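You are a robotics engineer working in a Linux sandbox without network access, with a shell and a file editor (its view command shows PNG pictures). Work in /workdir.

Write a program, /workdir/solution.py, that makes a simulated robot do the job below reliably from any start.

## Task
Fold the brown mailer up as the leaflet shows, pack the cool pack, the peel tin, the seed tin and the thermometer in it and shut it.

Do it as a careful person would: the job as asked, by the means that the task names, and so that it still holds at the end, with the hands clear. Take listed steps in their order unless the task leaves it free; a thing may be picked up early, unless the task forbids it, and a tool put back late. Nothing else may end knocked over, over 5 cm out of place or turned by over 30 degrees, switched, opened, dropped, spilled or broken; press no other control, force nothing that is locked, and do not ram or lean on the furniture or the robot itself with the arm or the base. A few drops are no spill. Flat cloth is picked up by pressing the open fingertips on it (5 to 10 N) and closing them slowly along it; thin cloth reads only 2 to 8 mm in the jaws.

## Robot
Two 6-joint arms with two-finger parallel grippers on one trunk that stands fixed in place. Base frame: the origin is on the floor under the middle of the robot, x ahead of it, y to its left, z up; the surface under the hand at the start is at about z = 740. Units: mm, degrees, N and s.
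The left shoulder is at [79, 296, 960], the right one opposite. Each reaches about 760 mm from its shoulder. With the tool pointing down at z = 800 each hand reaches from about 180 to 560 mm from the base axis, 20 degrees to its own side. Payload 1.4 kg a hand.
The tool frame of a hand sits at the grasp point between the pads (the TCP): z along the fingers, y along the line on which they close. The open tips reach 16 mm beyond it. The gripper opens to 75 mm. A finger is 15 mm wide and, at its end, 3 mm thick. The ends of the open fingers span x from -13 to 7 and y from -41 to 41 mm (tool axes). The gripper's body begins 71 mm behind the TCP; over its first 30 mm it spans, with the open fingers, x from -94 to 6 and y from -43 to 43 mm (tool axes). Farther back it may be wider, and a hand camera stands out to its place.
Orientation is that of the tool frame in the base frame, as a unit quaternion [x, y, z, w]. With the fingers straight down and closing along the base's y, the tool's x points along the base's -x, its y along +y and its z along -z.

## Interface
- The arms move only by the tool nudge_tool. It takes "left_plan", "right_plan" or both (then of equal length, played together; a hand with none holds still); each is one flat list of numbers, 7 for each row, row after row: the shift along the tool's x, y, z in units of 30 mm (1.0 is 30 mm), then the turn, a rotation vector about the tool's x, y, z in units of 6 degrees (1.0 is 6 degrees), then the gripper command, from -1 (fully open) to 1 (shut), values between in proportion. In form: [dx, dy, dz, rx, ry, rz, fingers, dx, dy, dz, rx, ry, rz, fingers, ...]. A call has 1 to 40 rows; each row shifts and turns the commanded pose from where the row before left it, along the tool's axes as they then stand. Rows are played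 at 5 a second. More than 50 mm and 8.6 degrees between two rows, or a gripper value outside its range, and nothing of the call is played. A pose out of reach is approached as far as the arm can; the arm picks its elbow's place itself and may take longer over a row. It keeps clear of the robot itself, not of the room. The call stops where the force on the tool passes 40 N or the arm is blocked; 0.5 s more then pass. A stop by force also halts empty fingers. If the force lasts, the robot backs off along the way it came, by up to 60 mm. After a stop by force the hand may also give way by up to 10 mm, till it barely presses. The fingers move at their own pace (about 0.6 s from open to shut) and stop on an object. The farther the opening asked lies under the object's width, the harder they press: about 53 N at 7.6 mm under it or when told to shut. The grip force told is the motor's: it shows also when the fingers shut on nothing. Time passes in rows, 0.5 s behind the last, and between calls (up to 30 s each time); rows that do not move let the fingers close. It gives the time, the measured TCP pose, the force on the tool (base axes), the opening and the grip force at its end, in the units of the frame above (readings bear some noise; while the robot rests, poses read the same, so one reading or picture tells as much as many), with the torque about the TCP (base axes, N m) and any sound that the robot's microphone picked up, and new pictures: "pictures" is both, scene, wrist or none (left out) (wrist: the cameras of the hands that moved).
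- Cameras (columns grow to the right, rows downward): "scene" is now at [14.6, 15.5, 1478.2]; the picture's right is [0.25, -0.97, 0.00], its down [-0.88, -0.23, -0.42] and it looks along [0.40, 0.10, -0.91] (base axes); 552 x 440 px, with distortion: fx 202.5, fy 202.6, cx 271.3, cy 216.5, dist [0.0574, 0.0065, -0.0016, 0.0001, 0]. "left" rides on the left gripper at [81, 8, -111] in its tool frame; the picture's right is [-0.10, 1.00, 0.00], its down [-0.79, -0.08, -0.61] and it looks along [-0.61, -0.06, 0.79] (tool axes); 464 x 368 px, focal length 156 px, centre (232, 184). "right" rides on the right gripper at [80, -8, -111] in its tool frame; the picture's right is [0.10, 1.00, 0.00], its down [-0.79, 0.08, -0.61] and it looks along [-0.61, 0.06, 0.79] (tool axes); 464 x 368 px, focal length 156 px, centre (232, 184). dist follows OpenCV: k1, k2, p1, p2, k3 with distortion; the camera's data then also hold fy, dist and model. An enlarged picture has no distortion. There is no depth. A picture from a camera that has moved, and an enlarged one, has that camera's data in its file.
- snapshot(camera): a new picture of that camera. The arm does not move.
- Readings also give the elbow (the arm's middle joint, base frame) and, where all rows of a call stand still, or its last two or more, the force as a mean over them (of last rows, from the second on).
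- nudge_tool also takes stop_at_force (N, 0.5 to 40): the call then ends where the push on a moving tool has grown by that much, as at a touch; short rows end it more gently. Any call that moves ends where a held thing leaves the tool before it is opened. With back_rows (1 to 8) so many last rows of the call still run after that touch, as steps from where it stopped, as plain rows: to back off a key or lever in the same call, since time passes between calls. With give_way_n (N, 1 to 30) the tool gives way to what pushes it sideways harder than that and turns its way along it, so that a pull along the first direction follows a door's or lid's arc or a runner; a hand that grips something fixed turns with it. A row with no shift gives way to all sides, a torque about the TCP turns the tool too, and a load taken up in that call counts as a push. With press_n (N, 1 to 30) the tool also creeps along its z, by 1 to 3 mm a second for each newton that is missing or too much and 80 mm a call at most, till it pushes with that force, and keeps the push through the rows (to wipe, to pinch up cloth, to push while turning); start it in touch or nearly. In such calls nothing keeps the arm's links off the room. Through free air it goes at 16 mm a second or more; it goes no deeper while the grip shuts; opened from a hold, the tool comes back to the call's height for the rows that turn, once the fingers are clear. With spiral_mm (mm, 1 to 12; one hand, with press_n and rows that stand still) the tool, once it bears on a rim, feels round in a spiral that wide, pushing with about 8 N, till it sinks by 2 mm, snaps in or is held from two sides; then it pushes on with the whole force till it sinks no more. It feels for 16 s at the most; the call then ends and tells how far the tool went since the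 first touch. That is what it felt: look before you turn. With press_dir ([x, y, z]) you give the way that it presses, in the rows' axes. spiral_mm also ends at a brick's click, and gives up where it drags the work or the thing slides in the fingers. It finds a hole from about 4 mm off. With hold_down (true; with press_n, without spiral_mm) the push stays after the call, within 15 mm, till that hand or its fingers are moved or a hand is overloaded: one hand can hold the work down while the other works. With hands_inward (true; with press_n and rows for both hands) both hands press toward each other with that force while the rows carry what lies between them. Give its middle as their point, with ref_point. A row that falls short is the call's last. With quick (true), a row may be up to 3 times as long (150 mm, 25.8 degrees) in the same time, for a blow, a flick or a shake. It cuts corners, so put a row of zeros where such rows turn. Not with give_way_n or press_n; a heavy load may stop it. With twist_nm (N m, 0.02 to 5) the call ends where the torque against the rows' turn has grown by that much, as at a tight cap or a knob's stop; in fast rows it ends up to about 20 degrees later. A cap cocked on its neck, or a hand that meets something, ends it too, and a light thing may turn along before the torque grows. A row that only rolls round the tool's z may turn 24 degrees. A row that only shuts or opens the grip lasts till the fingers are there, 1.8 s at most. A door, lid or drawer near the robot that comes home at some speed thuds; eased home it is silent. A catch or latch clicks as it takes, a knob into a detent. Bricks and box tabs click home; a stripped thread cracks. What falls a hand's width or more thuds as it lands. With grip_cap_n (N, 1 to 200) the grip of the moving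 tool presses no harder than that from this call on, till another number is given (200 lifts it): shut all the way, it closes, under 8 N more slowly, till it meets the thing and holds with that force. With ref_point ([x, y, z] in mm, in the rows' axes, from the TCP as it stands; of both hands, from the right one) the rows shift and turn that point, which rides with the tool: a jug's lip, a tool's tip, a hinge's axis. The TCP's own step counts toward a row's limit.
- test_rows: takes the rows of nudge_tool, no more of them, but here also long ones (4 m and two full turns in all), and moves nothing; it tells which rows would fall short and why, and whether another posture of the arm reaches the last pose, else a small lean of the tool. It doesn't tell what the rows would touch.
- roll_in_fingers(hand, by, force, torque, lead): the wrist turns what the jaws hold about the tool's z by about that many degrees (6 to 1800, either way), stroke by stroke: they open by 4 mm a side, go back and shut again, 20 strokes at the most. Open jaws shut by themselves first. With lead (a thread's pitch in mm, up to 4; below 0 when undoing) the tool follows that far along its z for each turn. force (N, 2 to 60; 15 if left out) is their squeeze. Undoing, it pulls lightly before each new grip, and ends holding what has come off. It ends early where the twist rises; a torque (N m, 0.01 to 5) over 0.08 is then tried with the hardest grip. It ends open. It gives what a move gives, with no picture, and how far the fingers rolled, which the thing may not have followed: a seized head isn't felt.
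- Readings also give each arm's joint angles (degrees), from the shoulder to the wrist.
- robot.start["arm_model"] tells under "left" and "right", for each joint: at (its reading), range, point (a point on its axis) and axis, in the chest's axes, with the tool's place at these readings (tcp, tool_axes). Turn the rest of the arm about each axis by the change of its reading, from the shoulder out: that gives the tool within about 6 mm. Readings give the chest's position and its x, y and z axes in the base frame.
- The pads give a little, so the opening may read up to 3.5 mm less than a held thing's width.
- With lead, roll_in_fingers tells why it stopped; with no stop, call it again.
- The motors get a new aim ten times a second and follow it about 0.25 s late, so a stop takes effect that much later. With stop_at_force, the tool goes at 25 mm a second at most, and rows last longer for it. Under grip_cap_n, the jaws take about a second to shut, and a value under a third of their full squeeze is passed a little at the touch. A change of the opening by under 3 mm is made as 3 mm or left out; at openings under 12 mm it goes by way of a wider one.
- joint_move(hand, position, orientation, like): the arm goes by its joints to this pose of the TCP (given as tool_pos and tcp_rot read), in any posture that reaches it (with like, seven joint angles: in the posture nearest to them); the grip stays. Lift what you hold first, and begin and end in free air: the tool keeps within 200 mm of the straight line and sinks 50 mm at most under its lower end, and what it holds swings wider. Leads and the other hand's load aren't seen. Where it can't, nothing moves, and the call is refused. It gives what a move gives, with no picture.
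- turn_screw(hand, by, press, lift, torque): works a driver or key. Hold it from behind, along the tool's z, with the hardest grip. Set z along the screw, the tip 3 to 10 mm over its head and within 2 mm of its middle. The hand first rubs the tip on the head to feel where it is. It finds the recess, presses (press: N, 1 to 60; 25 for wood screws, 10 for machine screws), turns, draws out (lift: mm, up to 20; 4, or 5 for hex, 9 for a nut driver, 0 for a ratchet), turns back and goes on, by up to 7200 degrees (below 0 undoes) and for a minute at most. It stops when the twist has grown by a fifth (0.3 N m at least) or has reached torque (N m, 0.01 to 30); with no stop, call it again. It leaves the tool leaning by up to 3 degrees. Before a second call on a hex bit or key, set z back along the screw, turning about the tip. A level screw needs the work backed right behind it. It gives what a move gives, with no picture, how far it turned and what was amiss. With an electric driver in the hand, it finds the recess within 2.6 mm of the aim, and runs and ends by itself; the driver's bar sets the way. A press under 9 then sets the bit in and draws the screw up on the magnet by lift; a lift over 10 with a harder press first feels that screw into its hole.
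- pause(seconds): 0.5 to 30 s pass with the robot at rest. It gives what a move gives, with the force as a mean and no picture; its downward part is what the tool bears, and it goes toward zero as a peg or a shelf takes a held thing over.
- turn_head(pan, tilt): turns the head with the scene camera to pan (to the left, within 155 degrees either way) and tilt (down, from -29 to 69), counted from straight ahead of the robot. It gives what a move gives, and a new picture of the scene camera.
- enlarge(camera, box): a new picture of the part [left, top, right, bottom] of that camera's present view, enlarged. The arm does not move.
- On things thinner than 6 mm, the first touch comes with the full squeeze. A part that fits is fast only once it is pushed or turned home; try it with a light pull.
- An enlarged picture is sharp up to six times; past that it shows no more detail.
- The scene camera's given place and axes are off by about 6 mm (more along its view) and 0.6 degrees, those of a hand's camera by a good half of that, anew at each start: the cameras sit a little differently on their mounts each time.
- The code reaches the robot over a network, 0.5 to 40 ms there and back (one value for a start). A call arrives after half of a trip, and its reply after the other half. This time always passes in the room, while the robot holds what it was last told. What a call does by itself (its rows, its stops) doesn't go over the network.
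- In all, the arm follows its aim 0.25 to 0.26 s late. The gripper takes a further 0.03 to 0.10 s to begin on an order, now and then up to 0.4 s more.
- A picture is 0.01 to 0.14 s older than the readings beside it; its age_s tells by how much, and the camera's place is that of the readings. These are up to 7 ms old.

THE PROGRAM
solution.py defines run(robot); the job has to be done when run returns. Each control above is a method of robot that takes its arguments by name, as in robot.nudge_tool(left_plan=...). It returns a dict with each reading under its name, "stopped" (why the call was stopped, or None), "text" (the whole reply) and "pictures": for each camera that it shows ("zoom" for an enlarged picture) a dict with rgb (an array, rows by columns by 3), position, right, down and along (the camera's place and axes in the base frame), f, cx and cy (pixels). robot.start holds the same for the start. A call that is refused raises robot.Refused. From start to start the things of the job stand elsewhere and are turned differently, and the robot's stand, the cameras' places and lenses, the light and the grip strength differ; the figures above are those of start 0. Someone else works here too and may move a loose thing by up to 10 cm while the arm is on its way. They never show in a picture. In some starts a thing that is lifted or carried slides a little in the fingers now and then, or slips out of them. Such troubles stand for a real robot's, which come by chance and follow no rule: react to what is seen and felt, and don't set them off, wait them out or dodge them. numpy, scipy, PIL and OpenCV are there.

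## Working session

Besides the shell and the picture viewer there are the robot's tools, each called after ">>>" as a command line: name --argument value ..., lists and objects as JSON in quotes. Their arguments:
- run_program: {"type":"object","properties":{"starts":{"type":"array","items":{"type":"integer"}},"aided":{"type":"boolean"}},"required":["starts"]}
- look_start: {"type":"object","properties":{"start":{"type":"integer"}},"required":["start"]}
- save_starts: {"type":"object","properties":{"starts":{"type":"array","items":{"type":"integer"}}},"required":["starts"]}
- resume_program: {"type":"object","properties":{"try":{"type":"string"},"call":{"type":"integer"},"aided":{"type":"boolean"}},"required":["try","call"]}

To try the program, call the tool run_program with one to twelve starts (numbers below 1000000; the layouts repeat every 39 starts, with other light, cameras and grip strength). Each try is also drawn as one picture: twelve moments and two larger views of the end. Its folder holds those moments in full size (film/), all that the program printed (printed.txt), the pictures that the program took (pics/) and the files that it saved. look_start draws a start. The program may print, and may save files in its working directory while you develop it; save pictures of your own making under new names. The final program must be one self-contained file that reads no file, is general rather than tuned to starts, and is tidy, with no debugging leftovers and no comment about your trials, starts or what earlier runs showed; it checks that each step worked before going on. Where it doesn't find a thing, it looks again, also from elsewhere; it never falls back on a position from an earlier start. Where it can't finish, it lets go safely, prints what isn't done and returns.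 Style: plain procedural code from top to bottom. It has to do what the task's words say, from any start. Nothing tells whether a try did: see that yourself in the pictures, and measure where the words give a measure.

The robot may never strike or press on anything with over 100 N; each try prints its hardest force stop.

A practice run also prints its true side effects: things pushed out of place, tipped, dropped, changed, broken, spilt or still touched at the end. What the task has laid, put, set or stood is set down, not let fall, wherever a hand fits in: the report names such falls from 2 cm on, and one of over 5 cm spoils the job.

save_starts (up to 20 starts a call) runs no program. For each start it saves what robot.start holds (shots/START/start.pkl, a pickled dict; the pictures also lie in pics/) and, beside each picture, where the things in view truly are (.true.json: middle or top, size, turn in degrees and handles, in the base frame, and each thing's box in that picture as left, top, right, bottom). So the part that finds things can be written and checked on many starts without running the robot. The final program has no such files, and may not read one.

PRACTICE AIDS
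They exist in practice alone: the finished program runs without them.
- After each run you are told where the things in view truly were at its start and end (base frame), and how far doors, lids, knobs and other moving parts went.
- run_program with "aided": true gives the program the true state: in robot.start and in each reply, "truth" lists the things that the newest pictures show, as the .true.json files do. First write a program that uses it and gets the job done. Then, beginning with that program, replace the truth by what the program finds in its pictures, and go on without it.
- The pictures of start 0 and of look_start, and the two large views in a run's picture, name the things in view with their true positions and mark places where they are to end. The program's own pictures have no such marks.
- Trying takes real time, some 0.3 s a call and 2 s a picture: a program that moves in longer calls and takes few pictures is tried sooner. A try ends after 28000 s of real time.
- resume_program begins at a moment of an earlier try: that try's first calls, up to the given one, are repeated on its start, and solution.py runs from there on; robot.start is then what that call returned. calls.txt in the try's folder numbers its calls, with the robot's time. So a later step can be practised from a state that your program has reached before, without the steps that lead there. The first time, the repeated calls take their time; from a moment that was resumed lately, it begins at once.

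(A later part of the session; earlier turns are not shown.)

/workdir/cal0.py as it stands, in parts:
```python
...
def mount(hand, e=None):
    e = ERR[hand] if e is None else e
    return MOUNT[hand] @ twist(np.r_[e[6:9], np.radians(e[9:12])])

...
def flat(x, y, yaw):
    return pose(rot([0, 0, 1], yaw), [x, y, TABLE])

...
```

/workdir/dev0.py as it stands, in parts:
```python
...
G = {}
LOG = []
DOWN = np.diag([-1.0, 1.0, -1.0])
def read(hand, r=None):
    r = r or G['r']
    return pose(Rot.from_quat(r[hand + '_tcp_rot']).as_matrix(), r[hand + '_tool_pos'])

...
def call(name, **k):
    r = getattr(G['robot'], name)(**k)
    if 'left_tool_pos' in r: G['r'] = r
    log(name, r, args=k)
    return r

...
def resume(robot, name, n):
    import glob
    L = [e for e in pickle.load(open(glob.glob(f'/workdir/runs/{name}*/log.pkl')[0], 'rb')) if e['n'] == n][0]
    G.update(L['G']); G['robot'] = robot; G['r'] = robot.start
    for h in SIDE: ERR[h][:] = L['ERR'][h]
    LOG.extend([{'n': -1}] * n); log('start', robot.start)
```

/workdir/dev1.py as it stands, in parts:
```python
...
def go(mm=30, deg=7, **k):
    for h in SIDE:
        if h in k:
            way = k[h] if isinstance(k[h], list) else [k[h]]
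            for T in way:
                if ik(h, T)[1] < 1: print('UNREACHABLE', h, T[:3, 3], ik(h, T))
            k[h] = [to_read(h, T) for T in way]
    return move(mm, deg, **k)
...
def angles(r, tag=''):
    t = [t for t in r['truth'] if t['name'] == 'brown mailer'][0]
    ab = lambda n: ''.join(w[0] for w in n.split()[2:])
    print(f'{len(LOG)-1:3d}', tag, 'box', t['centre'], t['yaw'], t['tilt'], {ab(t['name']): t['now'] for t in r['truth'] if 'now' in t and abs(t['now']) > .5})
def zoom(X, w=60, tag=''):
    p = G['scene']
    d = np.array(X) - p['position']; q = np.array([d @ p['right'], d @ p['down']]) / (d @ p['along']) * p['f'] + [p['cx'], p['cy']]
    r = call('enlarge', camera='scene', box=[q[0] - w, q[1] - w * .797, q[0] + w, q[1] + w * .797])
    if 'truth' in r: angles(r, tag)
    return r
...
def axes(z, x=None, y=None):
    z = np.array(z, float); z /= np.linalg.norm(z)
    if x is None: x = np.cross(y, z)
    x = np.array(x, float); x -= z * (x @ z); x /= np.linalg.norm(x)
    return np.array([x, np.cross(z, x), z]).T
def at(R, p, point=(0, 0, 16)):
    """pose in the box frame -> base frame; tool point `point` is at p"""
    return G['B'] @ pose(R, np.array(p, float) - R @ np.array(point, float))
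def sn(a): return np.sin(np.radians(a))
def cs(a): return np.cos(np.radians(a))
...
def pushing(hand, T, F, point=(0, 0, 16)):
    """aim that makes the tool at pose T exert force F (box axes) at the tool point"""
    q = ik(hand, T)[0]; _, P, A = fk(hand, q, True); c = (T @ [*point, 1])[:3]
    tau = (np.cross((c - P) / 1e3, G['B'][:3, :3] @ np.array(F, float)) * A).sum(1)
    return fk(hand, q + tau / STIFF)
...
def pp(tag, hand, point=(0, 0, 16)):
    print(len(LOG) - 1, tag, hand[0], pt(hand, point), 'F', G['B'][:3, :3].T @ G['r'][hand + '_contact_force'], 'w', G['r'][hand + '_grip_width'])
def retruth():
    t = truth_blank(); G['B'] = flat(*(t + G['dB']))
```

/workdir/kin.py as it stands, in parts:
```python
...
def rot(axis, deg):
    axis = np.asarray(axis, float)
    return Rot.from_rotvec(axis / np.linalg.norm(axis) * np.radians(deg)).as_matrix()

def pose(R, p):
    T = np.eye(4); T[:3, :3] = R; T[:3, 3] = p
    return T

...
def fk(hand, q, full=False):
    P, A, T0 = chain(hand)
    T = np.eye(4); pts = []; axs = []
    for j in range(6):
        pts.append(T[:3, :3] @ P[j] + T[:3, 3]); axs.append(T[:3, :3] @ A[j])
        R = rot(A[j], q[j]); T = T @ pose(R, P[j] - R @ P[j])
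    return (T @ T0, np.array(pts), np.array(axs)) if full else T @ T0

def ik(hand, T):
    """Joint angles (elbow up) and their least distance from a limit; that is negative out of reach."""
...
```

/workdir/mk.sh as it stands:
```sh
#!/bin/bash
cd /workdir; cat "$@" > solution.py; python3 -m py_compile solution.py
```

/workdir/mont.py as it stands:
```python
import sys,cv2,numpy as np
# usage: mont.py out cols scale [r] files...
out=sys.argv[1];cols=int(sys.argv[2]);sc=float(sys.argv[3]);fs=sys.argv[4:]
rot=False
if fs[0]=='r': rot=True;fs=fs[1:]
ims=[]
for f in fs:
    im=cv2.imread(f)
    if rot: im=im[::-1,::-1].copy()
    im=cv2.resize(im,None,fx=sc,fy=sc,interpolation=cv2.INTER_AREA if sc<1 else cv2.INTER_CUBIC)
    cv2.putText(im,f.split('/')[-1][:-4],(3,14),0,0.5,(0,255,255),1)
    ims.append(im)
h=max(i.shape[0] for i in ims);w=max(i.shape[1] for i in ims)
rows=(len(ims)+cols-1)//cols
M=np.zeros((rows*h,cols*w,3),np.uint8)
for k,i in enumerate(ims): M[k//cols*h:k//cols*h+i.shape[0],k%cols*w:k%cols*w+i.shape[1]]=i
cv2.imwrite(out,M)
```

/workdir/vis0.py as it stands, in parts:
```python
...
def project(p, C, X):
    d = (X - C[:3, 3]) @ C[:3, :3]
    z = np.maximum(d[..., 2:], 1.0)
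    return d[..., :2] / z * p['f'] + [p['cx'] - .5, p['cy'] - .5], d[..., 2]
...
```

View /workdir/start0/pics/000_scene.png

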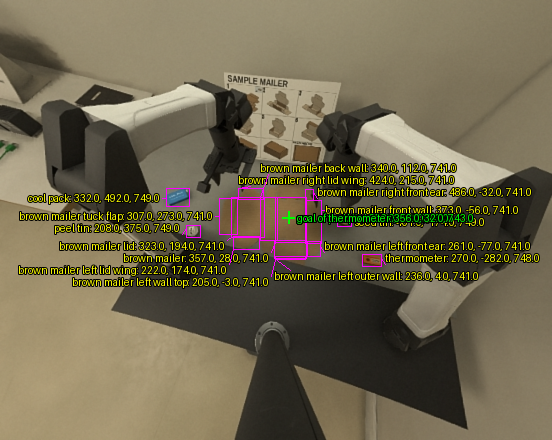

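```bash
cd /workdir && ls runs runs/016_start24 runs/016_start24/* pics start0/pics tmp | head -120; cat shots/24/pics/000_scene.true.json 2>/dev/null | head -c 3000; ls shots/24 shots/24/*
```

```text
runs/016_start24/L025_zoom.png
runs/016_start24/L030_zoom.png
runs/016_start24/L031_zoom.png
runs/016_start24/L036_zoom.png
runs/016_start24/L037_zoom.png
runs/016_start24/L042_zoom.png
runs/016_start24/L043_zoom.png
runs/016_start24/L048_zoom.png
runs/016_start24/calls.txt
runs/016_start24/film.png
runs/016_start24/log.pkl
runs/016_start24/printed.txt
runs/016_start24/solution.py

pics:

runs:
003_start0
004_start0
005_start0
006_start24
007_start24
008_start24
009_start24
010_start24
011_start24
012_start24
013_start24
014_start24
015_start24
016_start24

runs/016_start24:
L025_zoom.png
L030_zoom.png
L031_zoom.png
L036_zoom.png
L037_zoom.png
L042_zoom.png
L043_zoom.png
L048_zoom.png
calls.txt
film
film.png
log.pkl
pics
printed.txt
solution.py

runs/016_start24/film:
00_47s.png
01_53s.png
02_53s.png
03_59s.png
04_65s.png
05_65s.png
06_71s.png
07_71s.png
08_77s.png
09_83s.png
10_83s.png
11_85s.png

runs/016_start24/pics:
035_zoom.json
035_zoom.png
042_zoom.json
042_zoom.png
043_zoom.json
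043_zoom.png
049_zoom.json
049_zoom.png
050_zoom.json
050_zoom.png
056_zoom.json
056_zoom.png
057_zoom.json
057_zoom.png
063_zoom.json
063_zoom.png

start0/pics:
000_left.json
000_left.png
000_right.json
000_right.png
000_scene.json
000_scene.png

tmp:
a.png
b.png
cal.pkl
m.png
rect_raw.png
{"time_s": 0.0, "things": [{"name": "brown mailer", "centre": [415.0, -8.0, 741.0], "size": [186.0, 113.0, 3.0], "yaw": -72.0, "tilt": 0, "foot_top_z": [740.0, 743.0], "box": [274, 229, 331, 262]}, {"name": "cool pack", "centre": [483.0, 480.0, 749.0], "size": [84.0, 50.0, 18.0], "yaw": -146.0, "tilt": 0, "foot_top_z": [740.0, 758.0], "box": [175, 195, 191, 214]}, {"name": "brown mailer inside", "top": [419.0, -6.0, 743.0], "size": [142.0, 86.0], "yaw": -72.0}, {"name": "peel tin", "centre": [507.0, 230.0, 749.0], "size": [46.0, 46.0, 18.0], "yaw": -20.0, "tilt": 0, "foot_top_z": [740.0, 758.0], "box": [239, 206, 251, 217]}, {"name": "seed tin", "centre": [605.0, -152.0, 749.0], "size": [46.0, 46.0, 18.0], "yaw": -138.0, "tilt": 0, "foot_top_z": [740.0, 758.0], "box": [340, 203, 352, 215]}, {"name": "thermometer", "centre": [508.0, -346.0, 748.0], "size": [60.0, 32.0, 16.0], "yaw": -20.0, "tilt": 0, "foot_top_z": [740.0, 756.0], "box": [393, 232, 409, 250]}, {"name": "brown mailer right front ear", "centre": [372.0, -143.0, 741.0], "handles": [[382.0, -160.0, 741.0]], "moves": "turns", "axis": [-0.95, -0.32, 0.0], "pivot": [362.0, -120.0, 741.0], "now": -0.0, "shut_open": [90.0, 0.0], "box": [330, 257, 348, 273]}, {"name": "brown mailer left inner wall", "centre": [357.0, 170.0, 741.0], "handles": [[350.0, 189.0, 741.0]], "moves": "turns", "axis": [0.95, 0.32, 0.0], "pivot": [366.0, 142.0, 741.0], "now": 0.0, "shut_open": [90.0, 0.0], "box": [241, 236, 259, 264]}, {"name": "brown mailer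 right inner wall", "centre": [474.0, -185.0, 741.0], "handles": [[481.0, -204.0, 741.0]], "moves": "turns", "axis": [-0.95, -0.32, 0.0], "pivot": [465.0, -158.0, 741.0], "now": 0.0, "shut_open": [90.0, 0.0], "box": [341, 228, 365, 255]}, {"name": "brown mailer right wall top", "centre": [464.0, -155.0, 741.0], "moves": "turns", "axis": [-0.95, -0.32, 0.0], "pivot": [463.0, -151.0, 741.0], "now": 0.0, "shut_open": [90.0, 0.0], "box": [340, 228, 349, 255]}, {"name": "brown mailer left wall top", "centre": [367.0, 139.0, 741.0], "moves": "turns", "axis": [0.95, 0.32, 0.0], "pivot": [368.0, 136.0, 741.0], "now": 0.0, "shut_open": [90.0, 0.0], "box": [257, 236, 260, 263]}, {"name": "brown mailer right outer wall", "centre": [454.0, -124.0, 741.0], "moves": "turns", "axis": [-0.95, -0.32, 0.0], "pivot": [445.0, -96.0, 741.0], "now": -0.0, "shut_open": [90.0, 0.0], "box": [324, 227, 348, 258]}]}shots/24/start.pkl

shots/24:
pics
start.pkl

shots/24/pics:
000_left.json
000_left.png
000_left.true.json
000_right.json
000_right.png
000_right.true.json
000_scene.json
000_scene.png
000_scene.true.json
```

View /workdir/runs/016_start24/film.png

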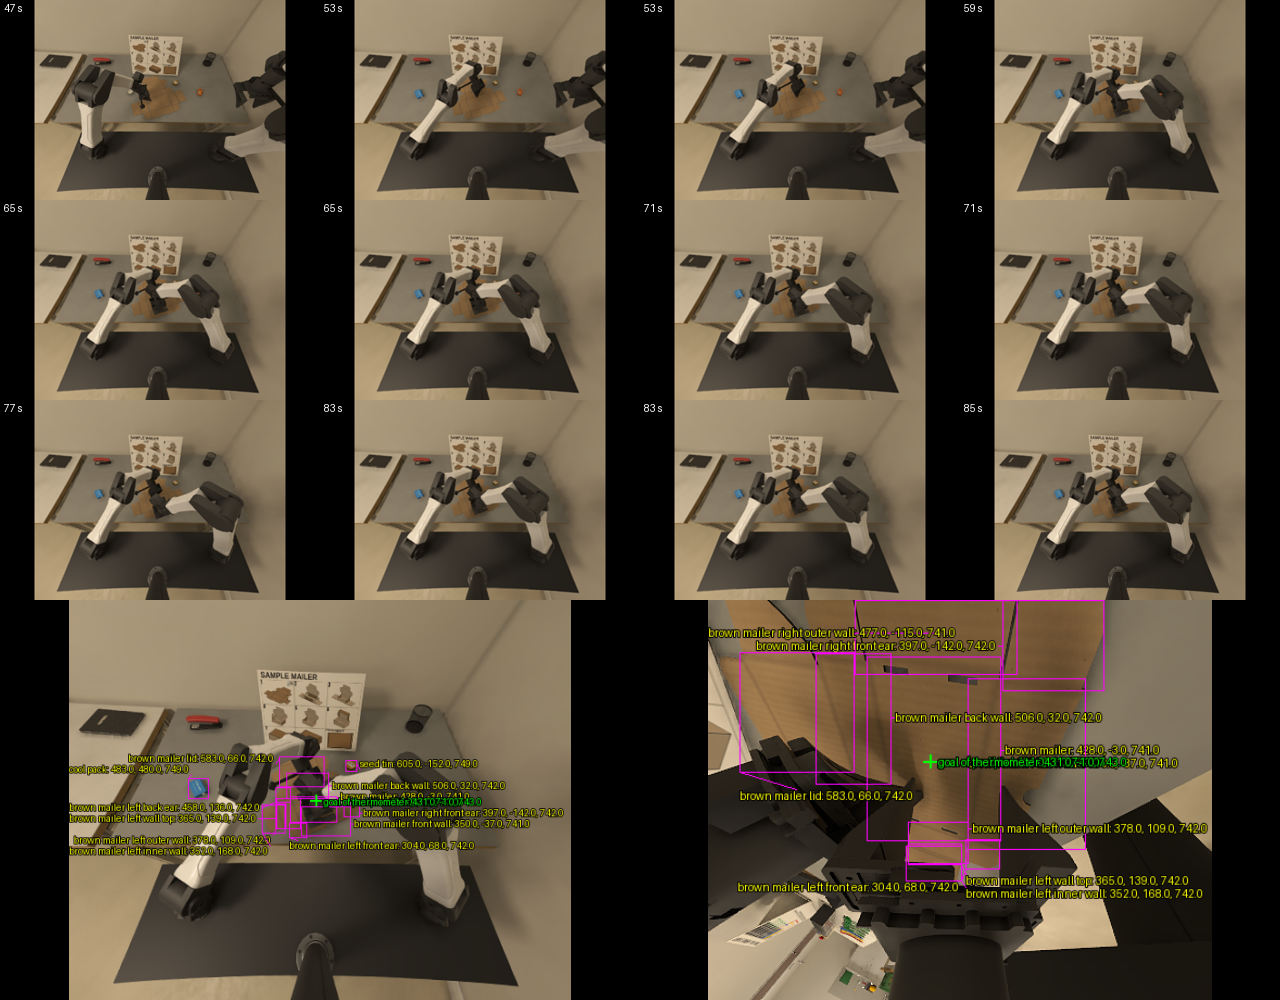

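```bash
cd /workdir && ls runs/003_start0/pics runs/004_start0/pics runs/005_start0/pics | head -60; cat runs/016_start24/printed.txt | head -60; python3 - <<'E'
import json,glob
seen={}
for f in sorted(glob.glob('shots/*/pics/000_*.true.json')):
    for t in json.load(open(f))['things']:
        if 'shut_open' in t: seen.setdefault(t['name'],t)
for k,t in seen.items(): print(k,t['shut_open'],t.get('handles'))
E
```

```text
runs/003_start0/pics:
000_left.json
000_left.png
000_right.json
000_right.png
000_scene.json
000_scene.png
002_scene.json
002_scene.png
003_zoom.json
003_zoom.png
004_zoom.json
004_zoom.png
005_zoom.json
005_zoom.png
006_zoom.json
006_zoom.png
007_zoom.json
007_zoom.png
008_zoom.json
008_zoom.png

runs/004_start0/pics:
000_left.json
000_left.png
000_right.json
000_right.png
000_scene.json
000_scene.png
002_scene.json
002_scene.png
003_right.json
003_right.png
004_right.json
004_right.png
005_right.json
005_right.png
005_scene.json
005_scene.png
006_zoom.json
006_zoom.png
007_zoom.json
007_zoom.png
008_zoom.json
008_zoom.png

runs/005_start0/pics:
000_left.json
000_left.png
000_right.json
000_right.png
000_scene.json
000_scene.png
002_right.json
002_right.png
002_scene.json
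002_scene.png
003_zoom.json
003_zoom.png
004_zoom.json
UNREACHABLE left [445.7  13.4 783.9] (array([ 29.9,  84.2,  13.8,  88.1,  60.8, -40.4]), np.float64(-0.9145402595930818))
UNREACHABLE left [460.3 -15.5 765.9] (array([ 31.7,  86.4,  13.8,  85. ,  60.6, -38.3]), np.float64(-13.140072362097328))
   NOTE 23 left hand out of reach, approached as far as the arm can: row 1 (row 1: joint 4 at its end (1 is at the shoulder); short by 18.0 mm and 0.0 degrees)
UNREACHABLE left [438.1   6.  737.4] (array([ 31.7,  88.8,  14.7,  82.9,  62.9, -39. ]), np.float64(0.008197399259586291))
24 hold l [-33.3  12.7   5.3] F [7.  6.5 2.9] w 0.0
 25  box [415.0, -9.0, 741.0] -72.0 0 {}
26 above r [  22.3 -121.5   26. ] F [ 2.8 -5.3  2.7] w 74.9
27 down r [  22.1 -119.3    3.4] F [ 1.3 -6.  11.4] w 74.9
28 edge r [  20.9 -102.9    3.6] F [ 2.7 -4.7  5. ] w 74.9
29 20 r [ 16.4 -92.5  16.5] F [-0.7  1.1 -3.7] w 74.9
 30 lean 0 S 6 box [416.0, -9.0, 741.0] -71.0 0 {}
 31  box [416.0, -9.0, 741.0] -71.0 0 {}
32 above r [  23.4 -127.6   22. ] F [-2.2  4.  -1.9] w 74.9
33 down r [  20.9 -121.5    1.6] F [ 0.8 -0.8  8.2] w 74.9
34 edge r [  22.1 -111.3    2.6] F [ 2.7 -7.7  0.7] w 74.9
35 20 r [ 16.8 -94.1  21.3] F [-1.2  0.5 -3.4] w 74.9
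 36 lean 12 S 6 box [419.0, -6.0, 741.0] -70.0 0 {}
 37  box [419.0, -6.0, 741.0] -70.0 0 {}
38 above r [  24.2 -127.5   20.7] F [-1.8  3.2 -2.6] w 74.9
39 down r [  24.2 -123.4    2.5] F [ 0.7 -6.3 15.5] w 74.9
40 edge r [  22.1 -112.6    4. ] F [ 4.4 -9.3  3.7] w 74.9
41 20 r [ 15.2 -94.3  24.6] F [-1.3  0.9 -4. ] w 74.9
 42 lean 25 S 6 box [422.0, -5.0, 741.0] -69.0 0 {}
 43  box [422.0, -5.0, 741.0] -69.0 0 {}
44 above r [  19.3 -112.5   25.4] F [ 1.7 -3.7  1.3] w 74.9
45 down r [  23.9 -121.2    1.5] F [ 2.3 -4.7  9.6] w 74.9
46 edge r [ 12.6 -73.3  10.3] F [ 1.7 -3.7  0.8] w 74.9
47 20 r [ 14.3 -74.6  24.6] F [-2.2  1.8 -4.1] w 74.9
 48 lean 12 S 12 box [428.0, -3.0, 741.0] -66.0 0 {}
brown mailer lid [90.0, 0.0] None
brown mailer front wall [90.0, 0.0] None
brown mailer tuck flap [90.0, 0.0] [[304.0, 290.0, 741.0]]
brown mailer left front ear [90.0, 0.0] [[241.0, -77.0, 741.0]]
brown mailer right lid wing [90.0, 0.0] [[441.0, 231.0, 741.0]]
brown mailer left lid wing [90.0, 0.0] [[200.0, 182.0, 741.0]]
brown mailer back wall [90.0, 0.0] None
brown mailer left outer wall [90.0, 0.0] None
brown mailer left wall top [90.0, 0.0] None
brown mailer right front ear [90.0, 0.0] [[504.0, -24.0, 741.0]]
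brown mailer left inner wall [90.0, 0.0] [[263.0, 116.0, 741.0]]
brown mailer left back ear [90.0, 0.0] [[371.0, 107.0, 741.0]]
brown mailer right wall top [90.0, 0.0] None
brown mailer right inner wall [90.0, 0.0] [[474.0, -75.0, 741.0]]
brown mailer right outer wall [90.0, 0.0] None
brown mailer right back ear [90.0, 0.0] [[548.0, 5.0, 741.0]]
```

```bash
cd /workdir && python3 mont.py tmp/m.png 3 0.9 runs/003_start0/pics/00[3-8]_zoom.png && python3 -c "
import cv2;print(cv2.imread('tmp/m.png').shape)"
```

```text
(798, 1491, 3)
```

View /workdir/tmp/m.png

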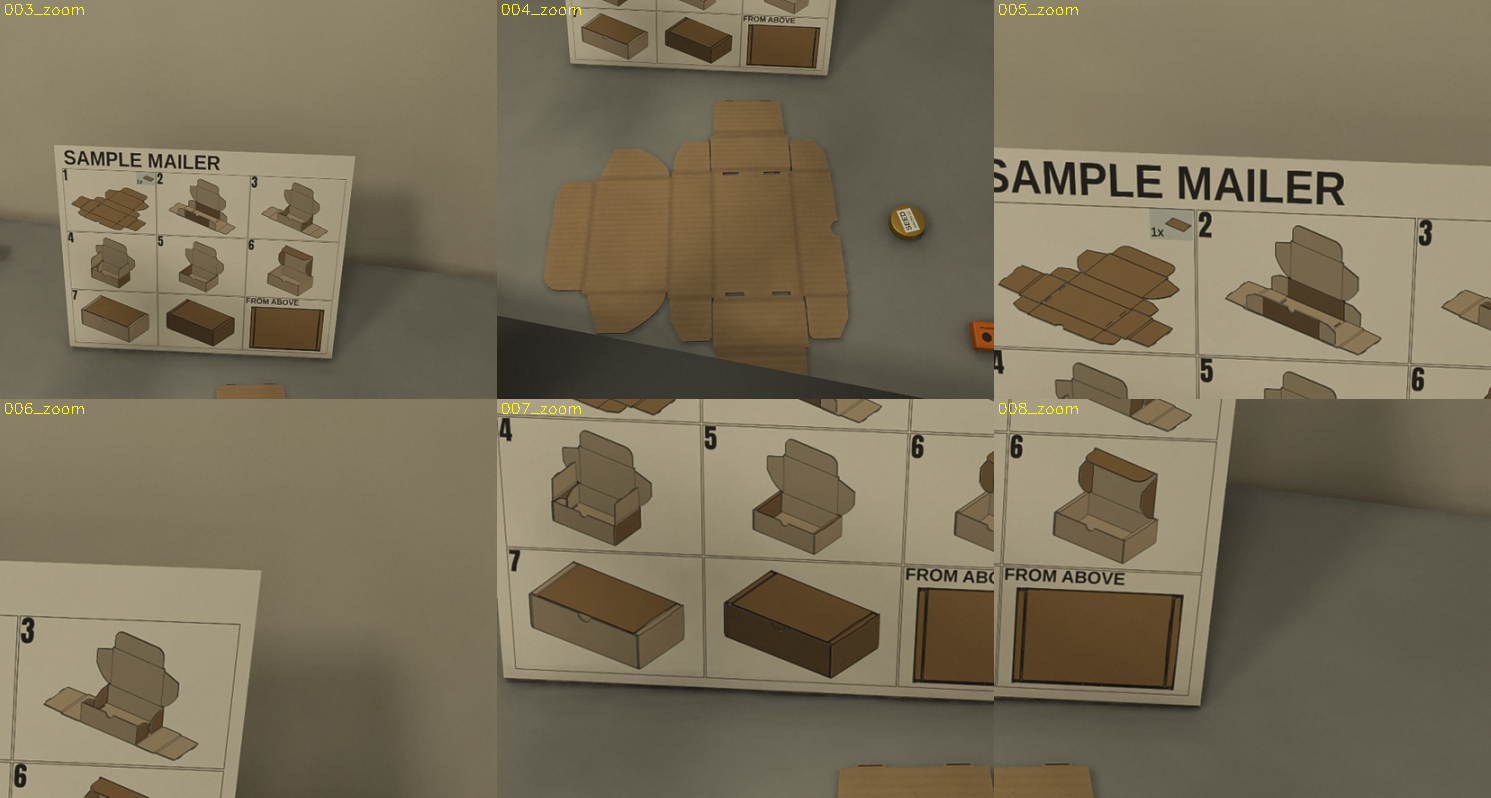

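```bash
cd /workdir && cat > geo.py <<'E'
from scipy.spatial import ConvexHull
def mirror(P): return [(-u, v) for u, v in P][::-1]
def flipv(P): return [(u, -v) for u, v in P][::-1]
EAR = [(90, 60), (138, 60), (141.7, 63.3), (141.7, 96.3), (117, 110.5), (90, 112.3)]
WING = [(82.2, 117.5), (93, 120), (104, 126.5), (117, 141), (131, 163.5), (131, 200.5), (82.2, 217.5)]
TUCK = [(77.2, 224), (77.2, 254.5), (75.5, 263), (70.8, 270), (63.6, 274.8), (55.2, 276.5)]
def rect(u0, u1, v0, v1): return [(u0, v0), (u1, v0), (u1, v1), (u0, v1)]
# name: parent, point on the crease, way out from it, outline in the flat blank
PANELS = {'base': (None, None, None, rect(-93.2, 93.2, -56.5, 56.5)),
          'front': ('base', (0, -56.5), (0, -1), rect(-90, 90, -114.5, -56.5)),
          'back': ('base', (0, 56.5), (0, 1), rect(-90, 90, 56.5, 114.4)),
          'lid': ('back', (0, 114.4), (0, 1), rect(-82.2, 82.2, 114.4, 224)),
          'tuck': ('lid', (0, 224), (0, 1), TUCK + mirror(TUCK))}
for s, n in ((1, 'R'), (-1, 'L')):
    m = (lambda P: P) if s > 0 else mirror
    PANELS['fear' + n] = ('front', (90 * s, 0), (s, 0), m(flipv(EAR)))
    PANELS['bear' + n] = ('back', (90 * s, 0), (s, 0), m(EAR))
    PANELS['outer' + n] = ('base', (93.2 * s, 0), (s, 0), m(rect(93.2, 151.3, -57.7, 57.7)))
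    PANELS['top' + n] = ('outer' + n, (151.3 * s, 0), (s, 0), m(rect(151.3, 158.1, -54.5, 54.5)))
    PANELS['inner' + n] = ('top' + n, (158.1 * s, 0), (s, 0), m([(158.1, -54.2), (213.5, -51), (213.5, 51), (158.1, 54.2)]))
    PANELS['wing' + n] = ('lid', (82.2 * s, 0), (s, 0), m(WING))
def frames(ang):
    F = {'base': np.eye(4)}
    for n, (par, c, d, _) in PANELS.items():
        if par:
            R = rot([d[1], -d[0], 0], ang.get(n, 0)); c = np.array([*c, 1.4])
            F[n] = F[par] @ pose(R, c - R @ c)
    return F
def xf(T, P): return np.asarray(P, float) @ T[:3, :3].T + T[:3, 3]
class Hull:
    def __init__(s, V, step=6):
        s.V = np.array(V, float); h = ConvexHull(s.V); s.E = np.unique(h.equations.round(6), axis=0); s.tri = h.simplices
        ed = set()
        for i, t in enumerate(h.simplices):
            for k in range(3):
                if abs(h.equations[i, :3] @ h.equations[h.neighbors[i, k], :3]) < .9999: ed.add(tuple(sorted(np.delete(t, k))))
        s.edges = list(ed); s.N = h.equations[:, :3]
        s.P = np.concatenate([np.linspace(s.V[a], s.V[b], 2 + int(np.linalg.norm(s.V[a] - s.V[b]) / step)) for a, b in ed])
    def dist(s, X): return (X @ s.E[:, :3].T + s.E[:, 3]).max(1)
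def block(x0, x1, y0, y1, z0, z1): return [(x, y, z) for x in (x0, x1) for y in (y0, y1) for z in (z0, z1)]
def drum(c, ax, r, a, b, n=10):
    ax = np.array(ax, float); ax /= np.linalg.norm(ax); e = np.cross(ax, [.3, .5, .81]); e /= np.linalg.norm(e); f = np.cross(ax, e)
    return [np.array(c) + ax * t + r * (e * np.cos(k * 2 * np.pi / n) + f * np.sin(k * 2 * np.pi / n)) for t in (a, b) for k in range(n)]
FSEC = [(16, -6, 3), (0, -15, 5.5), (-20, -38, 10), (-33, -50, 16), (-56, -92, 28)]
FING = [[Hull([(x, s * y, z) for z, x0, t in FSEC[i:i + 2] for x in (x0, 6.5) for y in (0, t)], 4) for i in range(4)] for s in (-1, 1)]
BODY = [Hull(block(-94, 6, -43, 43, -101, -56)), Hull(drum((-44, 0, 0), (0, 0, 1), 32, -200, -101)), Hull(block(67, 97, -22, 22, -130, -96)), Hull(block(0, 70, -8, 8, -128, -108))]
PH = {n: Hull([(u, v, z) for u, v in p[3] for z in (0, 2.8)], 4) for n, p in PANELS.items()}
def hand_parts(T, w):
    out = [(f'fing{i}', h, T @ pose(np.eye(3), [0, s * w / 2, 0])) for s, hs in zip((-1, 1), FING) for i, h in enumerate(hs)]
    return out + [(n, h, T) for n, h in zip(('body', 'motor', 'cam', 'rod'), BODY)]
def arm_parts(hand, T):
    q = ik(hand, T)[0]; _, P, A = fk(hand, q, True); out = []
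    for n, a, b, r in (('upper', P[1], P[2], 42), ('fore', P[2], P[3], 40), ('wrist', P[3], P[5], 40)):
        out.append((n, Hull(drum(a, b - a, r, -r * .8, np.linalg.norm(b - a) + r * .8, 8), 15), np.eye(4)))
    return out
def box_parts(B, ang): return [(n, PH[n], B @ F) for n, F in frames(ang).items()]
def clearance(A, B):
    out = {}
    for n, h, T in A:
        for m, g, S in B:
            D = np.linalg.inv(S) @ T
            d = min(g.dist(xf(D, h.P)).min(), h.dist(xf(np.linalg.inv(D), g.P)).min())
            out[n, m] = min(d, out.get((n, m), 1e9))
    return out
def closest(A, B, k=3, lim=1e9):
    c = sorted(clearance(A, B).items(), key=lambda t: t[1])[:k]
    return ' '.join(f'{a}/{b}:{d:.0f}' for (a, b), d in c if d < lim)
def render(groups, B, views=((0, 89.9), (0, 5), (90, 5), (40, 30)), size=420, scale=.85, centre=(0, 20, 70)):
    ims = []; Bi = np.linalg.inv(B)
    for az, el in views:
        R = (rot([0, 0, 1], az) @ rot([1, 0, 0], 90 - el)); im = np.full((size, size, 3), 255, 'u1'); zb = np.full((size, size), -1e9)
        for parts, col in groups:
            for n, h, T in parts:
                V = (xf(Bi @ T, h.V) - centre) @ R; N = h.N @ (Bi @ T)[:3, :3].T @ R
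                Q = np.c_[size / 2 + V[:, 0] * scale, size / 2 - V[:, 1] * scale]
                for t, nn in zip(h.tri, N):
                    if nn[2] < .02: continue
                    m = np.zeros((size, size), 'u1'); cv2.fillConvexPoly(m, np.round(Q[t] * 16).astype('i4'), 1, shift=4); ys, xs = np.nonzero(m)
                    z = np.clip(V[t[0], 2] - (nn[0] * (xs - Q[t[0], 0]) - nn[1] * (ys - Q[t[0], 1])) / scale / nn[2], V[t, 2].min(), V[t, 2].max()); ok = z > zb[ys, xs]
                    zb[ys[ok], xs[ok]] = z[ok]; im[ys[ok], xs[ok]] = np.array(col) * (.65 + .35 * (nn @ [.4, .5, .77]))
        ims.append(im)
    return np.hstack(ims)
E
cat > lib.py <<'E'
for f in ('kin','dev0','vis0','cal0','dev1','geo'): exec(open(f'/workdir/{f}.py').read())
def scene(B, ang, L=None, R=None, wl=0, wr=0, out=None):
    g=[(box_parts(B,ang),(90,150,210))]; P={}
    for h,T,w,c in (('left',L,wl,(220,140,90)),('right',R,wr,(110,200,110))):
        if T is None: continue
        P[h]=hand_parts(T,w)+arm_parts(h,T); g.append((P[h],c)); q,m=ik(h,T)
        low=min(xf(S,hh.V)[:,2].min() for n,hh,S in P[h] if n!='fing0')-740
        print(h[0],'margin %.0f'%m,q.round(),'low %.0f'%low,'| box',closest(P[h],g[0][0],4,25))
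    if len(P)==2: print('  hands',closest(P['left'],P['right']))
    im=render(g,B) if out else None
    if out: cv2.imwrite(out,im)
    return im
E
cat > t1.py <<'E'
exec(open('lib.py').read())
G['B']=B=flat(415,-11,-72)
RL=axes([sn(35),0,-cs(35)],x=[0,1,0])
RR=axes([0,sn(20),-cs(20)],x=[1,0,0])
scene(B,{},at(RL,[25,15,3]),at(RR,[30,-114.5,1],(0,37.5,16)),0,75,'tmp/m.png')
scene(B,{'front':60},at(RL,[25,15,3]),at(RR,[30,-56.5-29,50],(0,37.5,16)),0,75)
RL=axes([sn(45),0,-cs(45)],x=[0,0,-1])
scene(B,{},at(RL,[25,0,3],(6,0,16)),at(RR,[30,-114.5,1],(0,37.5,16)),60,75)
RL=axes([sn(35),0,-cs(35)],x=[0,0,1])
scene(B,{},at(RL,[25,0,3],(-6,0,16)),at(RR,[30,-114.5,1],(0,37.5,16)),60,75)
print(RR)
E
python3 t1.py
```

```text
l margin -0 [  39.   42.  114.   -6.   72. -118.] low 13 | box fing0/base:-1 fing1/base:10 fing2/base:24 body/base:25
r margin 52 [ 50.  30. 123.   9. 100. -59.] low 14 | box fing0/front:-0 fing1/front:11 fing0/base:20
  hands body/fing3:-22 body/body:-16 body/fing2:-15
l margin -0 [  39.   42.  114.   -6.   72. -118.] low 13 | box body/front:-1 fing0/base:-1 fing3/front:3 fing1/base:10
r margin 56 [ 48.  27. 114.  22. 100. -62.] low 63 | box fing0/front:-1 fing1/front:14
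  hands wrist/body:-21 wrist/fing3:-20 motor/body:-20
l margin 64 [ 36.  43. 109. -11.  66. -27.] low 14 | box fing0/base:-0 fing1/base:11 cam/outerL:15 fing1/back:19
r margin 52 [ 50.  30. 123.   9. 100. -59.] low 14 | box fing0/front:-0 fing1/front:11 fing0/base:20
  hands fing3/fing3:-8 fing3/fing2:-7 fing3/fing1:-6
l margin -28 [ 33.  45. 115.  -9.  69. 146.] low 11 | box fing0/base:0 fing3/outerL:7 fing3/bearL:7 fing3/fearL:7
r margin 52 [ 50.  30. 123.   9. 100. -59.] low 14 | box fing0/front:-0 fing1/front:11 fing0/base:20
  hands fing3/fing2:-5 fing3/fing1:-4 body/fing3:-0
[[ 1.   0.   0. ]
 [ 0.  -0.9  0.3]
 [ 0.  -0.3 -0.9]]
```

View /workdir/tmp/m.png

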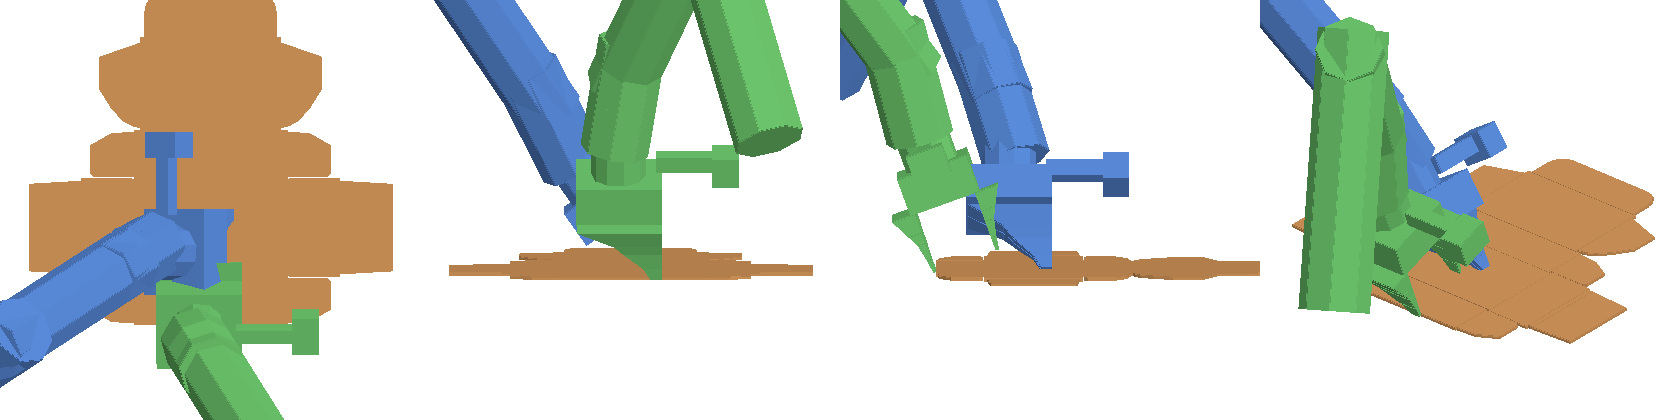

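```bash
cd /workdir && cat >> geo.py <<'E'
def aim(lean, toward, roll=0):
    """Fingers leant from straight down toward azimuth `toward`; at roll 0 the camera is on top."""
    return rot([0, 0, 1], toward) @ rot([0, -1, 0], lean) @ rot([0, 0, 1], 180 + roll) @ DOWN
def lowest(R, w):
    C = np.array(block(-6, 6.5, -w / 2 - 3, w / 2 + 3, 16, 16)); z = C @ R[2]
    return C[z < z.min() + 1.0].mean(0)
def mind(A, B): return min(clearance(A, B).values())
E
cat > t1.py <<'E'
exec(open('lib.py').read())
G['B']=B=flat(415,-11,-72)
print(aim(30,0))
RR=axes([0,sn(20),-cs(20)],x=[1,0,0])
PR=[hand_parts(T,75)+arm_parts('right',T) for T in (at(RR,[30,-114.5,1],(0,37.5,16)),at(RR,[30,-85,50],(0,37.5,16)))]
bx=box_parts(B,{'front':60})
res=[]
for lean in (30,40,50):
  for tw in (-40,-20,0,20):
    for roll in (-120,-90,-60,-30,0,30,60,90,120):
        R=aim(lean,tw,roll); T=at(R,[25,15,2.8],lowest(R,0)); m=ik('left',T)[1]
        if m<8: continue
        P=hand_parts(T,0); c=min(mind(P+arm_parts('left',T),p) for p in PR); b=mind([p for p in P if p[0] not in('fing0','fing1')],bx)
        res.append((round(min(c,b*2)),lean,tw,roll,round(m),round(c),round(b)))
for r in sorted(res)[::-1][:10]: print(r)
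E
python3 t1.py
```

```text
[[ 0.9 -0.   0.5]
 [-0.  -1.   0. ]
 [ 0.5 -0.  -0.9]]
(30, 50, -40, -120, 13, 30, 18)
(24, 50, -20, -120, 44, 24, 12)
(23, 50, -40, -90, 11, 28, 11)
(20, 40, -40, -120, 12, 20, 24)
(17, 40, -40, -90, 11, 17, 20)
(16, 40, -20, -120, 39, 16, 21)
(14, 50, 0, -120, 56, 17, 7)
(12, 30, -40, -120, 9, 12, 28)
(8, 50, -20, -90, 43, 8, 11)
(7, 30, -20, -120, 29, 7, 28)
```

```bash
cd /workdir && cat > e6.py <<'E'
def run(robot):
    resume(robot,'012',21);B=G['B'];G['dB']=np.array([0,-2.5,0])
    RL=aim(45,-25,-120);lp=lowest(RL,0)
    go(left=[at(axes([sn(30),0,-cs(30)],x=[0,-1,0]),[-55,20,30]),at(RL,[25,15,30],lp)])
    go(left=at(RL,[25,15,10],lp));go(left=pushing('left',at(RL,[25,15,2.8],lp),[0,0,-18],lp),mm=5);pp('hold','left',lp)
    for lean,S in ((20,5),(20,9),(8,9),(32,9)):
        zoom(B[:3,3],50);retruth()
        RR=axes([0,sn(lean),-cs(lean)],x=[1,0,0]);pad=(0,37.5,16);zc=3*sn(lean)
        P=lambda v,z,F:pushing('right',at(RR,[30,v,z],pad),F,pad)
        go(right=P(-118,25,[0,0,0]),grip=-1);pp('above','right',pad)
        go(right=P(-116,zc,[0,0,-2]),mm=6);pp('down','right',pad)
        go(right=P(-114.5,zc,[0,S,-2]),mm=4);pp('edge','right',pad)
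        arc=lambda a:P(-56.5-58*cs(a),zc+58*sn(a),[0,S*cs(a)+2*sn(a),-S*sn(a)+2*cs(a)])
        go(right=[arc(a) for a in range(0,21,5)],mm=8);pp('20','right',pad);r=zoom(B[:3,3],50,f'lean {lean} S {S}')
        if max(abs(t.get('now',0)) for t in r['truth'])>5:
            go(right=[arc(a) for a in range(25,51,5)],mm=8);pp('50','right',pad);r=zoom(B[:3,3],50)
            if max(abs(t.get('now',0)) for t in r['truth'])>5: break
    pp('hold','left',lp)
E
./mk.sh kin.py dev0.py vis0.py cal0.py dev1.py geo.py e6.py
```

```text
(no output)
```

>>> resume_program --try "012_start24" --call 21 --aided true

```text
start 24: the program ran to its end; ended at 82 s after 27 calls; force stops 0; side effects: post box is still touched; picture: runs/017_start24/film.png
truly, at the start (base frame, mm): brown mailer middle [415.0, -8.0, 741.0], turned -72.0 degrees; cool pack middle [483.0, 480.0, 749.0], turned -146.0 degrees; brown mailer inside top [419.0, -6.0, 743.0], turned -72.0 degrees; peel tin middle [507.0, 230.0, 749.0], turned -20.0 degrees; seed tin middle [605.0, -152.0, 749.0], turned -138.0 degrees; thermometer middle [508.0, -346.0, 748.0], turned -20.0 degrees; brown mailer right front ear middle [372.0, -143.0, 741.0], turned to -0.0 degrees (shut 90.0, open 0.0); brown mailer left inner wall middle [357.0, 170.0, 741.0], turned to 0.0 degrees (shut 90.0, open 0.0); brown mailer right inner wall middle [474.0, -185.0, 741.0], turned to 0.0 degrees (shut 90.0, open 0.0); brown mailer right wall top middle [464.0, -155.0, 741.0], turned to 0.0 degrees (shut 90.0, open 0.0); brown mailer left wall top middle [367.0, 139.0, 741.0], turned to 0.0 degrees (shut 90.0, open 0.0); brown mailer right outer wall middle [454.0, -124.0, 741.0], turned to -0.0 degrees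 (shut 90.0, open 0.0)
truly, at the end (base frame, mm): brown mailer middle [417.0, -10.0, 741.0], turned -72.0 degrees; cool pack middle [483.0, 480.0, 749.0], turned -146.0 degrees; brown mailer inside top [421.0, -8.0, 743.0], turned -72.0 degrees; peel tin middle [507.0, 230.0, 749.0], turned -20.0 degrees; seed tin middle [605.0, -152.0, 749.0], turned -138.0 degrees; thermometer middle [508.0, -346.0, 748.0], turned -20.0 degrees; brown mailer front wall middle [336.0, -36.0, 742.0], turned to 0.5 degrees (shut 90.0, open 0.0); brown mailer back wall middle [498.0, 17.0, 742.0], turned to 0.1 degrees (shut 90.0, open 0.0); brown mailer right outer wall middle [455.0, -126.0, 742.0], turned to 0.2 degrees (shut 90.0, open 0.0); brown mailer right front ear middle [373.0, -145.0, 742.0], turned to 0.0 degrees (shut 90.0, open 0.0); brown mailer right back ear middle [533.0, -92.0, 742.0], turned to 0.0 degrees (shut 90.0, open 0.0); brown mailer left outer wall middle [378.0, 107.0, 742.0], turned to 0.0 degrees (shut 90.0, open 0.0); brown mailer right wall top middle [466.0, -157.0, 742.0], turned to -0.0 degrees (shut 90.0, open 0.0); brown mailer left back ear middle [460.0, 126.0, 742.0], turned to 0.0 degrees (shut 90.0, open 0.0); brown mailer left front ear middle [301.0, 73.0, 742.0], turned to 0.0 degrees (shut 90.0, open 0.0); brown mailer lid middle [578.0, 44.0, 742.0], turned to -0.0 degrees (shut 90.0, open 0.0)
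truly, parts that move: brown mailer right front ear turns from 90 (shut) to 0 (open) degrees: -0 at the start, -0 to -0 on the way, 0 at the end; brown mailer left inner wall turns from 90 (shut) to 0 (open) degrees: 0 at the start, 0 to 0 on the way, -0 at the end; brown mailer right inner wall turns from 90 (shut) to 0 (open) degrees: 0 at the start, 0 to 0 on the way, -0 at the end; brown mailer right wall top turns from 90 (shut) to 0 (open) degrees: 0 at the start, 0 to 0 on the way, -0 at the end; brown mailer left wall top turns from 90 (shut) to 0 (open) degrees: 0 at the start, 0 to 0 on the way, -0 at the end; brown mailer right outer wall turns from 90 (shut) to 0 (open) degrees: -0 at the start, -0 to 0.2 on the way, 0.2 at the end; brown mailer left outer wall turns from 90 (shut) to 0 (open) degrees: 0 at the start, 0 to 0 on the way, 0 at the end; brown mailer left back ear turns from 90 (shut) to 0 (open) degrees: 0 at the start, 0 to 0 on the way, 0 at the end
24 hold l [20.7 12.1 -1.7] F [-1.9  4.5 15.5] w 0.0
 25  box [416.0, -9.0, 741.0] -72.0 0 {}
26 above r [  30.3 -124.7   24.8] F [ 2.2 -3.5  1.7] w 74.9
27 down r [  30.3 -121.3    2.3] F [ 1.2 -5.  10.5] w 74.9
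28 edge r [  30.8 -119.9    2.7] F [ 0.6 -8.6  6.7] w 74.9
29 20 r [ 24.2 -96.1  22.7] F [-2.   1.  -3.9] w 74.9
 30 lean 20 S 5 box [416.0, -10.0, 741.0] -72.0 0 {'fw': 0.8}
 31  box [416.0, -10.0, 741.0] -72.0 0 {'fw': 0.8}
32 above r [  28.1 -113.5   24.2] F [-1.6  3.9 -2.9] w 74.9
33 down r [  32.  -119.2    2.7] F [ 0.5 -1.6  5.9] w 74.9
34 edge r [  30.9 -113.6    3.3] F [ 1.1 -4.8  2.8] w 74.9
35 20 r [ 24.  -91.5  25.4] F [ 0.1  0.2 -3.3] w 74.9
 36 lean 20 S 9 box [416.0, -10.0, 741.0] -72.0 0 {}
 37  box [416.0, -10.0, 741.0] -72.0 0 {}
38 above r [  28.2 -111.6   25.8] F [ 2.  -3.9  0.7] w 74.9
39 down r [  31.3 -118.8    1.5] F [-0.6 -0.2  3. ] w 74.9
40 edge r [  29.7 -112.8    2.6] F [ 1.8 -8.7  0.8] w 74.9
41 20 r [ 24.7 -90.1  21. ] F [-0.8  0.9 -2.3] w 74.9
 42 lean 8 S 9 box [416.0, -10.0, 741.0] -72.0 0 {}
 43  box [416.0, -10.0, 741.0] -72.0 0 {}
44 above r [  29.9 -125.5   21.3] F [-1.7  4.  -3.2] w 74.9
45 down r [  32.6 -121.8    3. ] F [-1.6 -7.2 19. ] w 74.9
46 edge r [  32.7 -118.8    4. ] F [  0.9 -13.5  14.5] w 74.9
47 20 r [ 20.8 -90.   29.6] F [-0.3 -0.1 -4.1] w 74.9
 48 lean 32 S 9 box [417.0, -10.0, 741.0] -72.0 0 {}
48 hold l [19.9 11.5 -1.9] F [-2.6  3.  14.6] w 0.0
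```

```bash
cd /workdir && cat >> dev1.py <<'E'
def hzoom(hand, point=(0, 37.5, 16), w=40, tag=''):
    q = project({'f': 156.5, 'cx': 232, 'cy': 184}, mount(hand), np.array(point, float))[0]
    r = call('enlarge', camera=hand, box=[q[0] - w, q[1] - w * .793, q[0] + w, q[1] + w * .793])
    if 'truth' in r:
        try: angles(r, tag)
        except IndexError: print(len(LOG) - 1, tag, {t['name'][13:]: t['now'] for t in r['truth'] if 'now' in t})
    return r
E
cat > e6.py <<'E'
def run(robot):
    resume(robot,'017',25);B=G['B'];retruth()
    for lean,S in ((20,9),):
        RR=axes([0,sn(lean),-cs(lean)],x=[1,0,0]);pad=(0,37.5,16);zc=3*sn(lean)
        P=lambda v,z,F:pushing('right',at(RR,[30,v,z],pad),F,pad)
        go(right=P(-118,25,[0,0,0]),grip=-1);pp('above','right',pad)
        go(right=P(-116,zc,[0,0,-2]),mm=6);pp('down','right',pad);hzoom('right')
        go(right=P(-114.5,zc,[0,S,-3]),mm=4);pp('edge','right',pad);hzoom('right')
        for z in range(2,15,2):
            go(right=P(-114.5,zc+z,[0,S,-3]),mm=4);pp(f'z{z}','right',pad);hzoom('right')
E
./mk.sh kin.py dev0.py vis0.py cal0.py dev1.py geo.py e6.py
```

```text
(no output)
```

>>> resume_program --try "017_start24" --call 25 --aided true

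```text
start 24: the program ran to its end; ended at 67 s after 19 calls; force stops 0; side effects: post box is still touched; picture: runs/018_start24/film.png
truly, at the start (base frame, mm): brown mailer middle [415.0, -8.0, 741.0], turned -72.0 degrees; cool pack middle [483.0, 480.0, 749.0], turned -146.0 degrees; brown mailer inside top [419.0, -6.0, 743.0], turned -72.0 degrees; peel tin middle [507.0, 230.0, 749.0], turned -20.0 degrees; seed tin middle [605.0, -152.0, 749.0], turned -138.0 degrees; thermometer middle [508.0, -346.0, 748.0], turned -20.0 degrees; brown mailer right front ear middle [372.0, -143.0, 741.0], turned to -0.0 degrees (shut 90.0, open 0.0); brown mailer left inner wall middle [357.0, 170.0, 741.0], turned to 0.0 degrees (shut 90.0, open 0.0); brown mailer right inner wall middle [474.0, -185.0, 741.0], turned to 0.0 degrees (shut 90.0, open 0.0); brown mailer right wall top middle [464.0, -155.0, 741.0], turned to 0.0 degrees (shut 90.0, open 0.0); brown mailer left wall top middle [367.0, 139.0, 741.0], turned to 0.0 degrees (shut 90.0, open 0.0); brown mailer right outer wall middle [454.0, -124.0, 741.0], turned to -0.0 degrees (shut 90.0, open 0.0)
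truly, at the end (base frame, mm): brown mailer middle [416.0, -10.0, 741.0], turned -72.0 degrees; cool pack middle [483.0, 480.0, 749.0], turned -146.0 degrees; brown mailer inside top [420.0, -8.0, 743.0], turned -72.0 degrees; peel tin middle [507.0, 230.0, 749.0], turned -20.0 degrees; seed tin middle [605.0, -152.0, 749.0], turned -138.0 degrees; thermometer middle [508.0, -346.0, 748.0], turned -20.0 degrees; brown mailer front wall middle [336.0, -36.0, 742.0], turned to 0.6 degrees (shut 90.0, open 0.0); brown mailer back wall middle [498.0, 17.0, 742.0], turned to 0.0 degrees (shut 90.0, open 0.0); brown mailer right front ear middle [373.0, -145.0, 742.0], turned to 0.0 degrees (shut 90.0, open 0.0); brown mailer right outer wall middle [455.0, -126.0, 742.0], turned to 0.0 degrees (shut 90.0, open 0.0); brown mailer right back ear middle [533.0, -92.0, 742.0], turned to 0.0 degrees (shut 90.0, open 0.0); brown mailer left outer wall middle [378.0, 107.0, 742.0], turned to 0.0 degrees (shut 90.0, open 0.0); brown mailer right wall top middle [465.0, -157.0, 742.0], turned to -0.0 degrees (shut 90.0, open 0.0); brown mailer left back ear middle [460.0, 126.0, 742.0], turned to 0.0 degrees (shut 90.0, open 0.0); brown mailer left front ear middle [300.0, 73.0, 742.0], turned to 0.0 degrees (shut 90.0, open 0.0); brown mailer lid middle [577.0, 44.0, 742.0], turned to -0.0 degrees (shut 90.0, open 0.0)
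truly, parts that move: brown mailer right front ear turns from 90 (shut) to 0 (open) degrees: -0 at the start, -0 to -0 on the way, 0 at the end; brown mailer left inner wall turns from 90 (shut) to 0 (open) degrees: 0 at the start, 0 to 0 on the way, -0 at the end; brown mailer right inner wall turns from 90 (shut) to 0 (open) degrees: 0 at the start, 0 to 0 on the way, -0 at the end; brown mailer right wall top turns from 90 (shut) to 0 (open) degrees: 0 at the start, 0 to 0 on the way, -0 at the end; brown mailer left wall top turns from 90 (shut) to 0 (open) degrees: 0 at the start, 0 to 0 on the way, -0 at the end; brown mailer right outer wall turns from 90 (shut) to 0 (open) degrees: -0 at the start, -0 to 0.1 on the way, 0 at the end; brown mailer left outer wall turns from 90 (shut) to 0 (open) degrees: 0 at the start, 0 to 0 on the way, 0 at the end; brown mailer left back ear turns from 90 (shut) to 0 (open) degrees: 0 at the start, 0 to 0 on the way, 0 at the end
26 above r [  29.4 -124.7   24.6] F [ 2.4 -4.2  1.9] w 74.9
27 down r [  29.6 -120.3    2.2] F [-0.8 -1.2  9.5] w 74.9
 28  box [416.0, -10.0, 741.0] -72.0 0 {}
29 edge r [  28.9 -114.     3.7] F [ 1.2 -6.2  2.6] w 74.9
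 30  box [416.0, -10.0, 741.0] -72.0 0 {}
31 z2 r [  28.9 -113.8    4. ] F [ 0.4 -4.6  0. ] w 74.9
 32  box [416.0, -10.0, 741.0] -72.0 0 {}
33 z4 r [  28.6 -113.6    4.5] F [-0.7 -3.4 -2. ] w 74.9
 34  box [416.0, -10.0, 741.0] -72.0 0 {}
35 z6 r [  28.7 -113.     5.4] F [ 1.  -4.5 -5.6] w 74.9
 36  box [416.0, -10.0, 741.0] -72.0 0 {'fw': 0.7}
37 z8 r [  28.6 -113.3    8.1] F [-2.4 -1.5 -4.7] w 74.9
 38  box [416.0, -10.0, 741.0] -72.0 0 {'fw': 3.4}
39 z10 r [  28.8 -113.4    9.5] F [-2.9 -2.8 -5.4] w 74.9
 40  box [416.0, -10.0, 741.0] -72.0 0 {'fw': 4.9}
41 z12 r [ 25.1 -98.5  15.8] F [-1.5  0.2 -3.4] w 74.9
 42  box [416.0, -10.0, 741.0] -72.0 0 {'fw': 0.6}
43 z14 r [ 24.  -95.3  18.4] F [-0.6  0.1 -3.8] w 74.9
 44  box [416.0, -10.0, 741.0] -72.0 0 {'fw': 0.6}
```

```bash
cd /workdir && python3 mont.py tmp/m.png 3 0.9 runs/018*/L*_zoom.png
```

```text
(no output)
```

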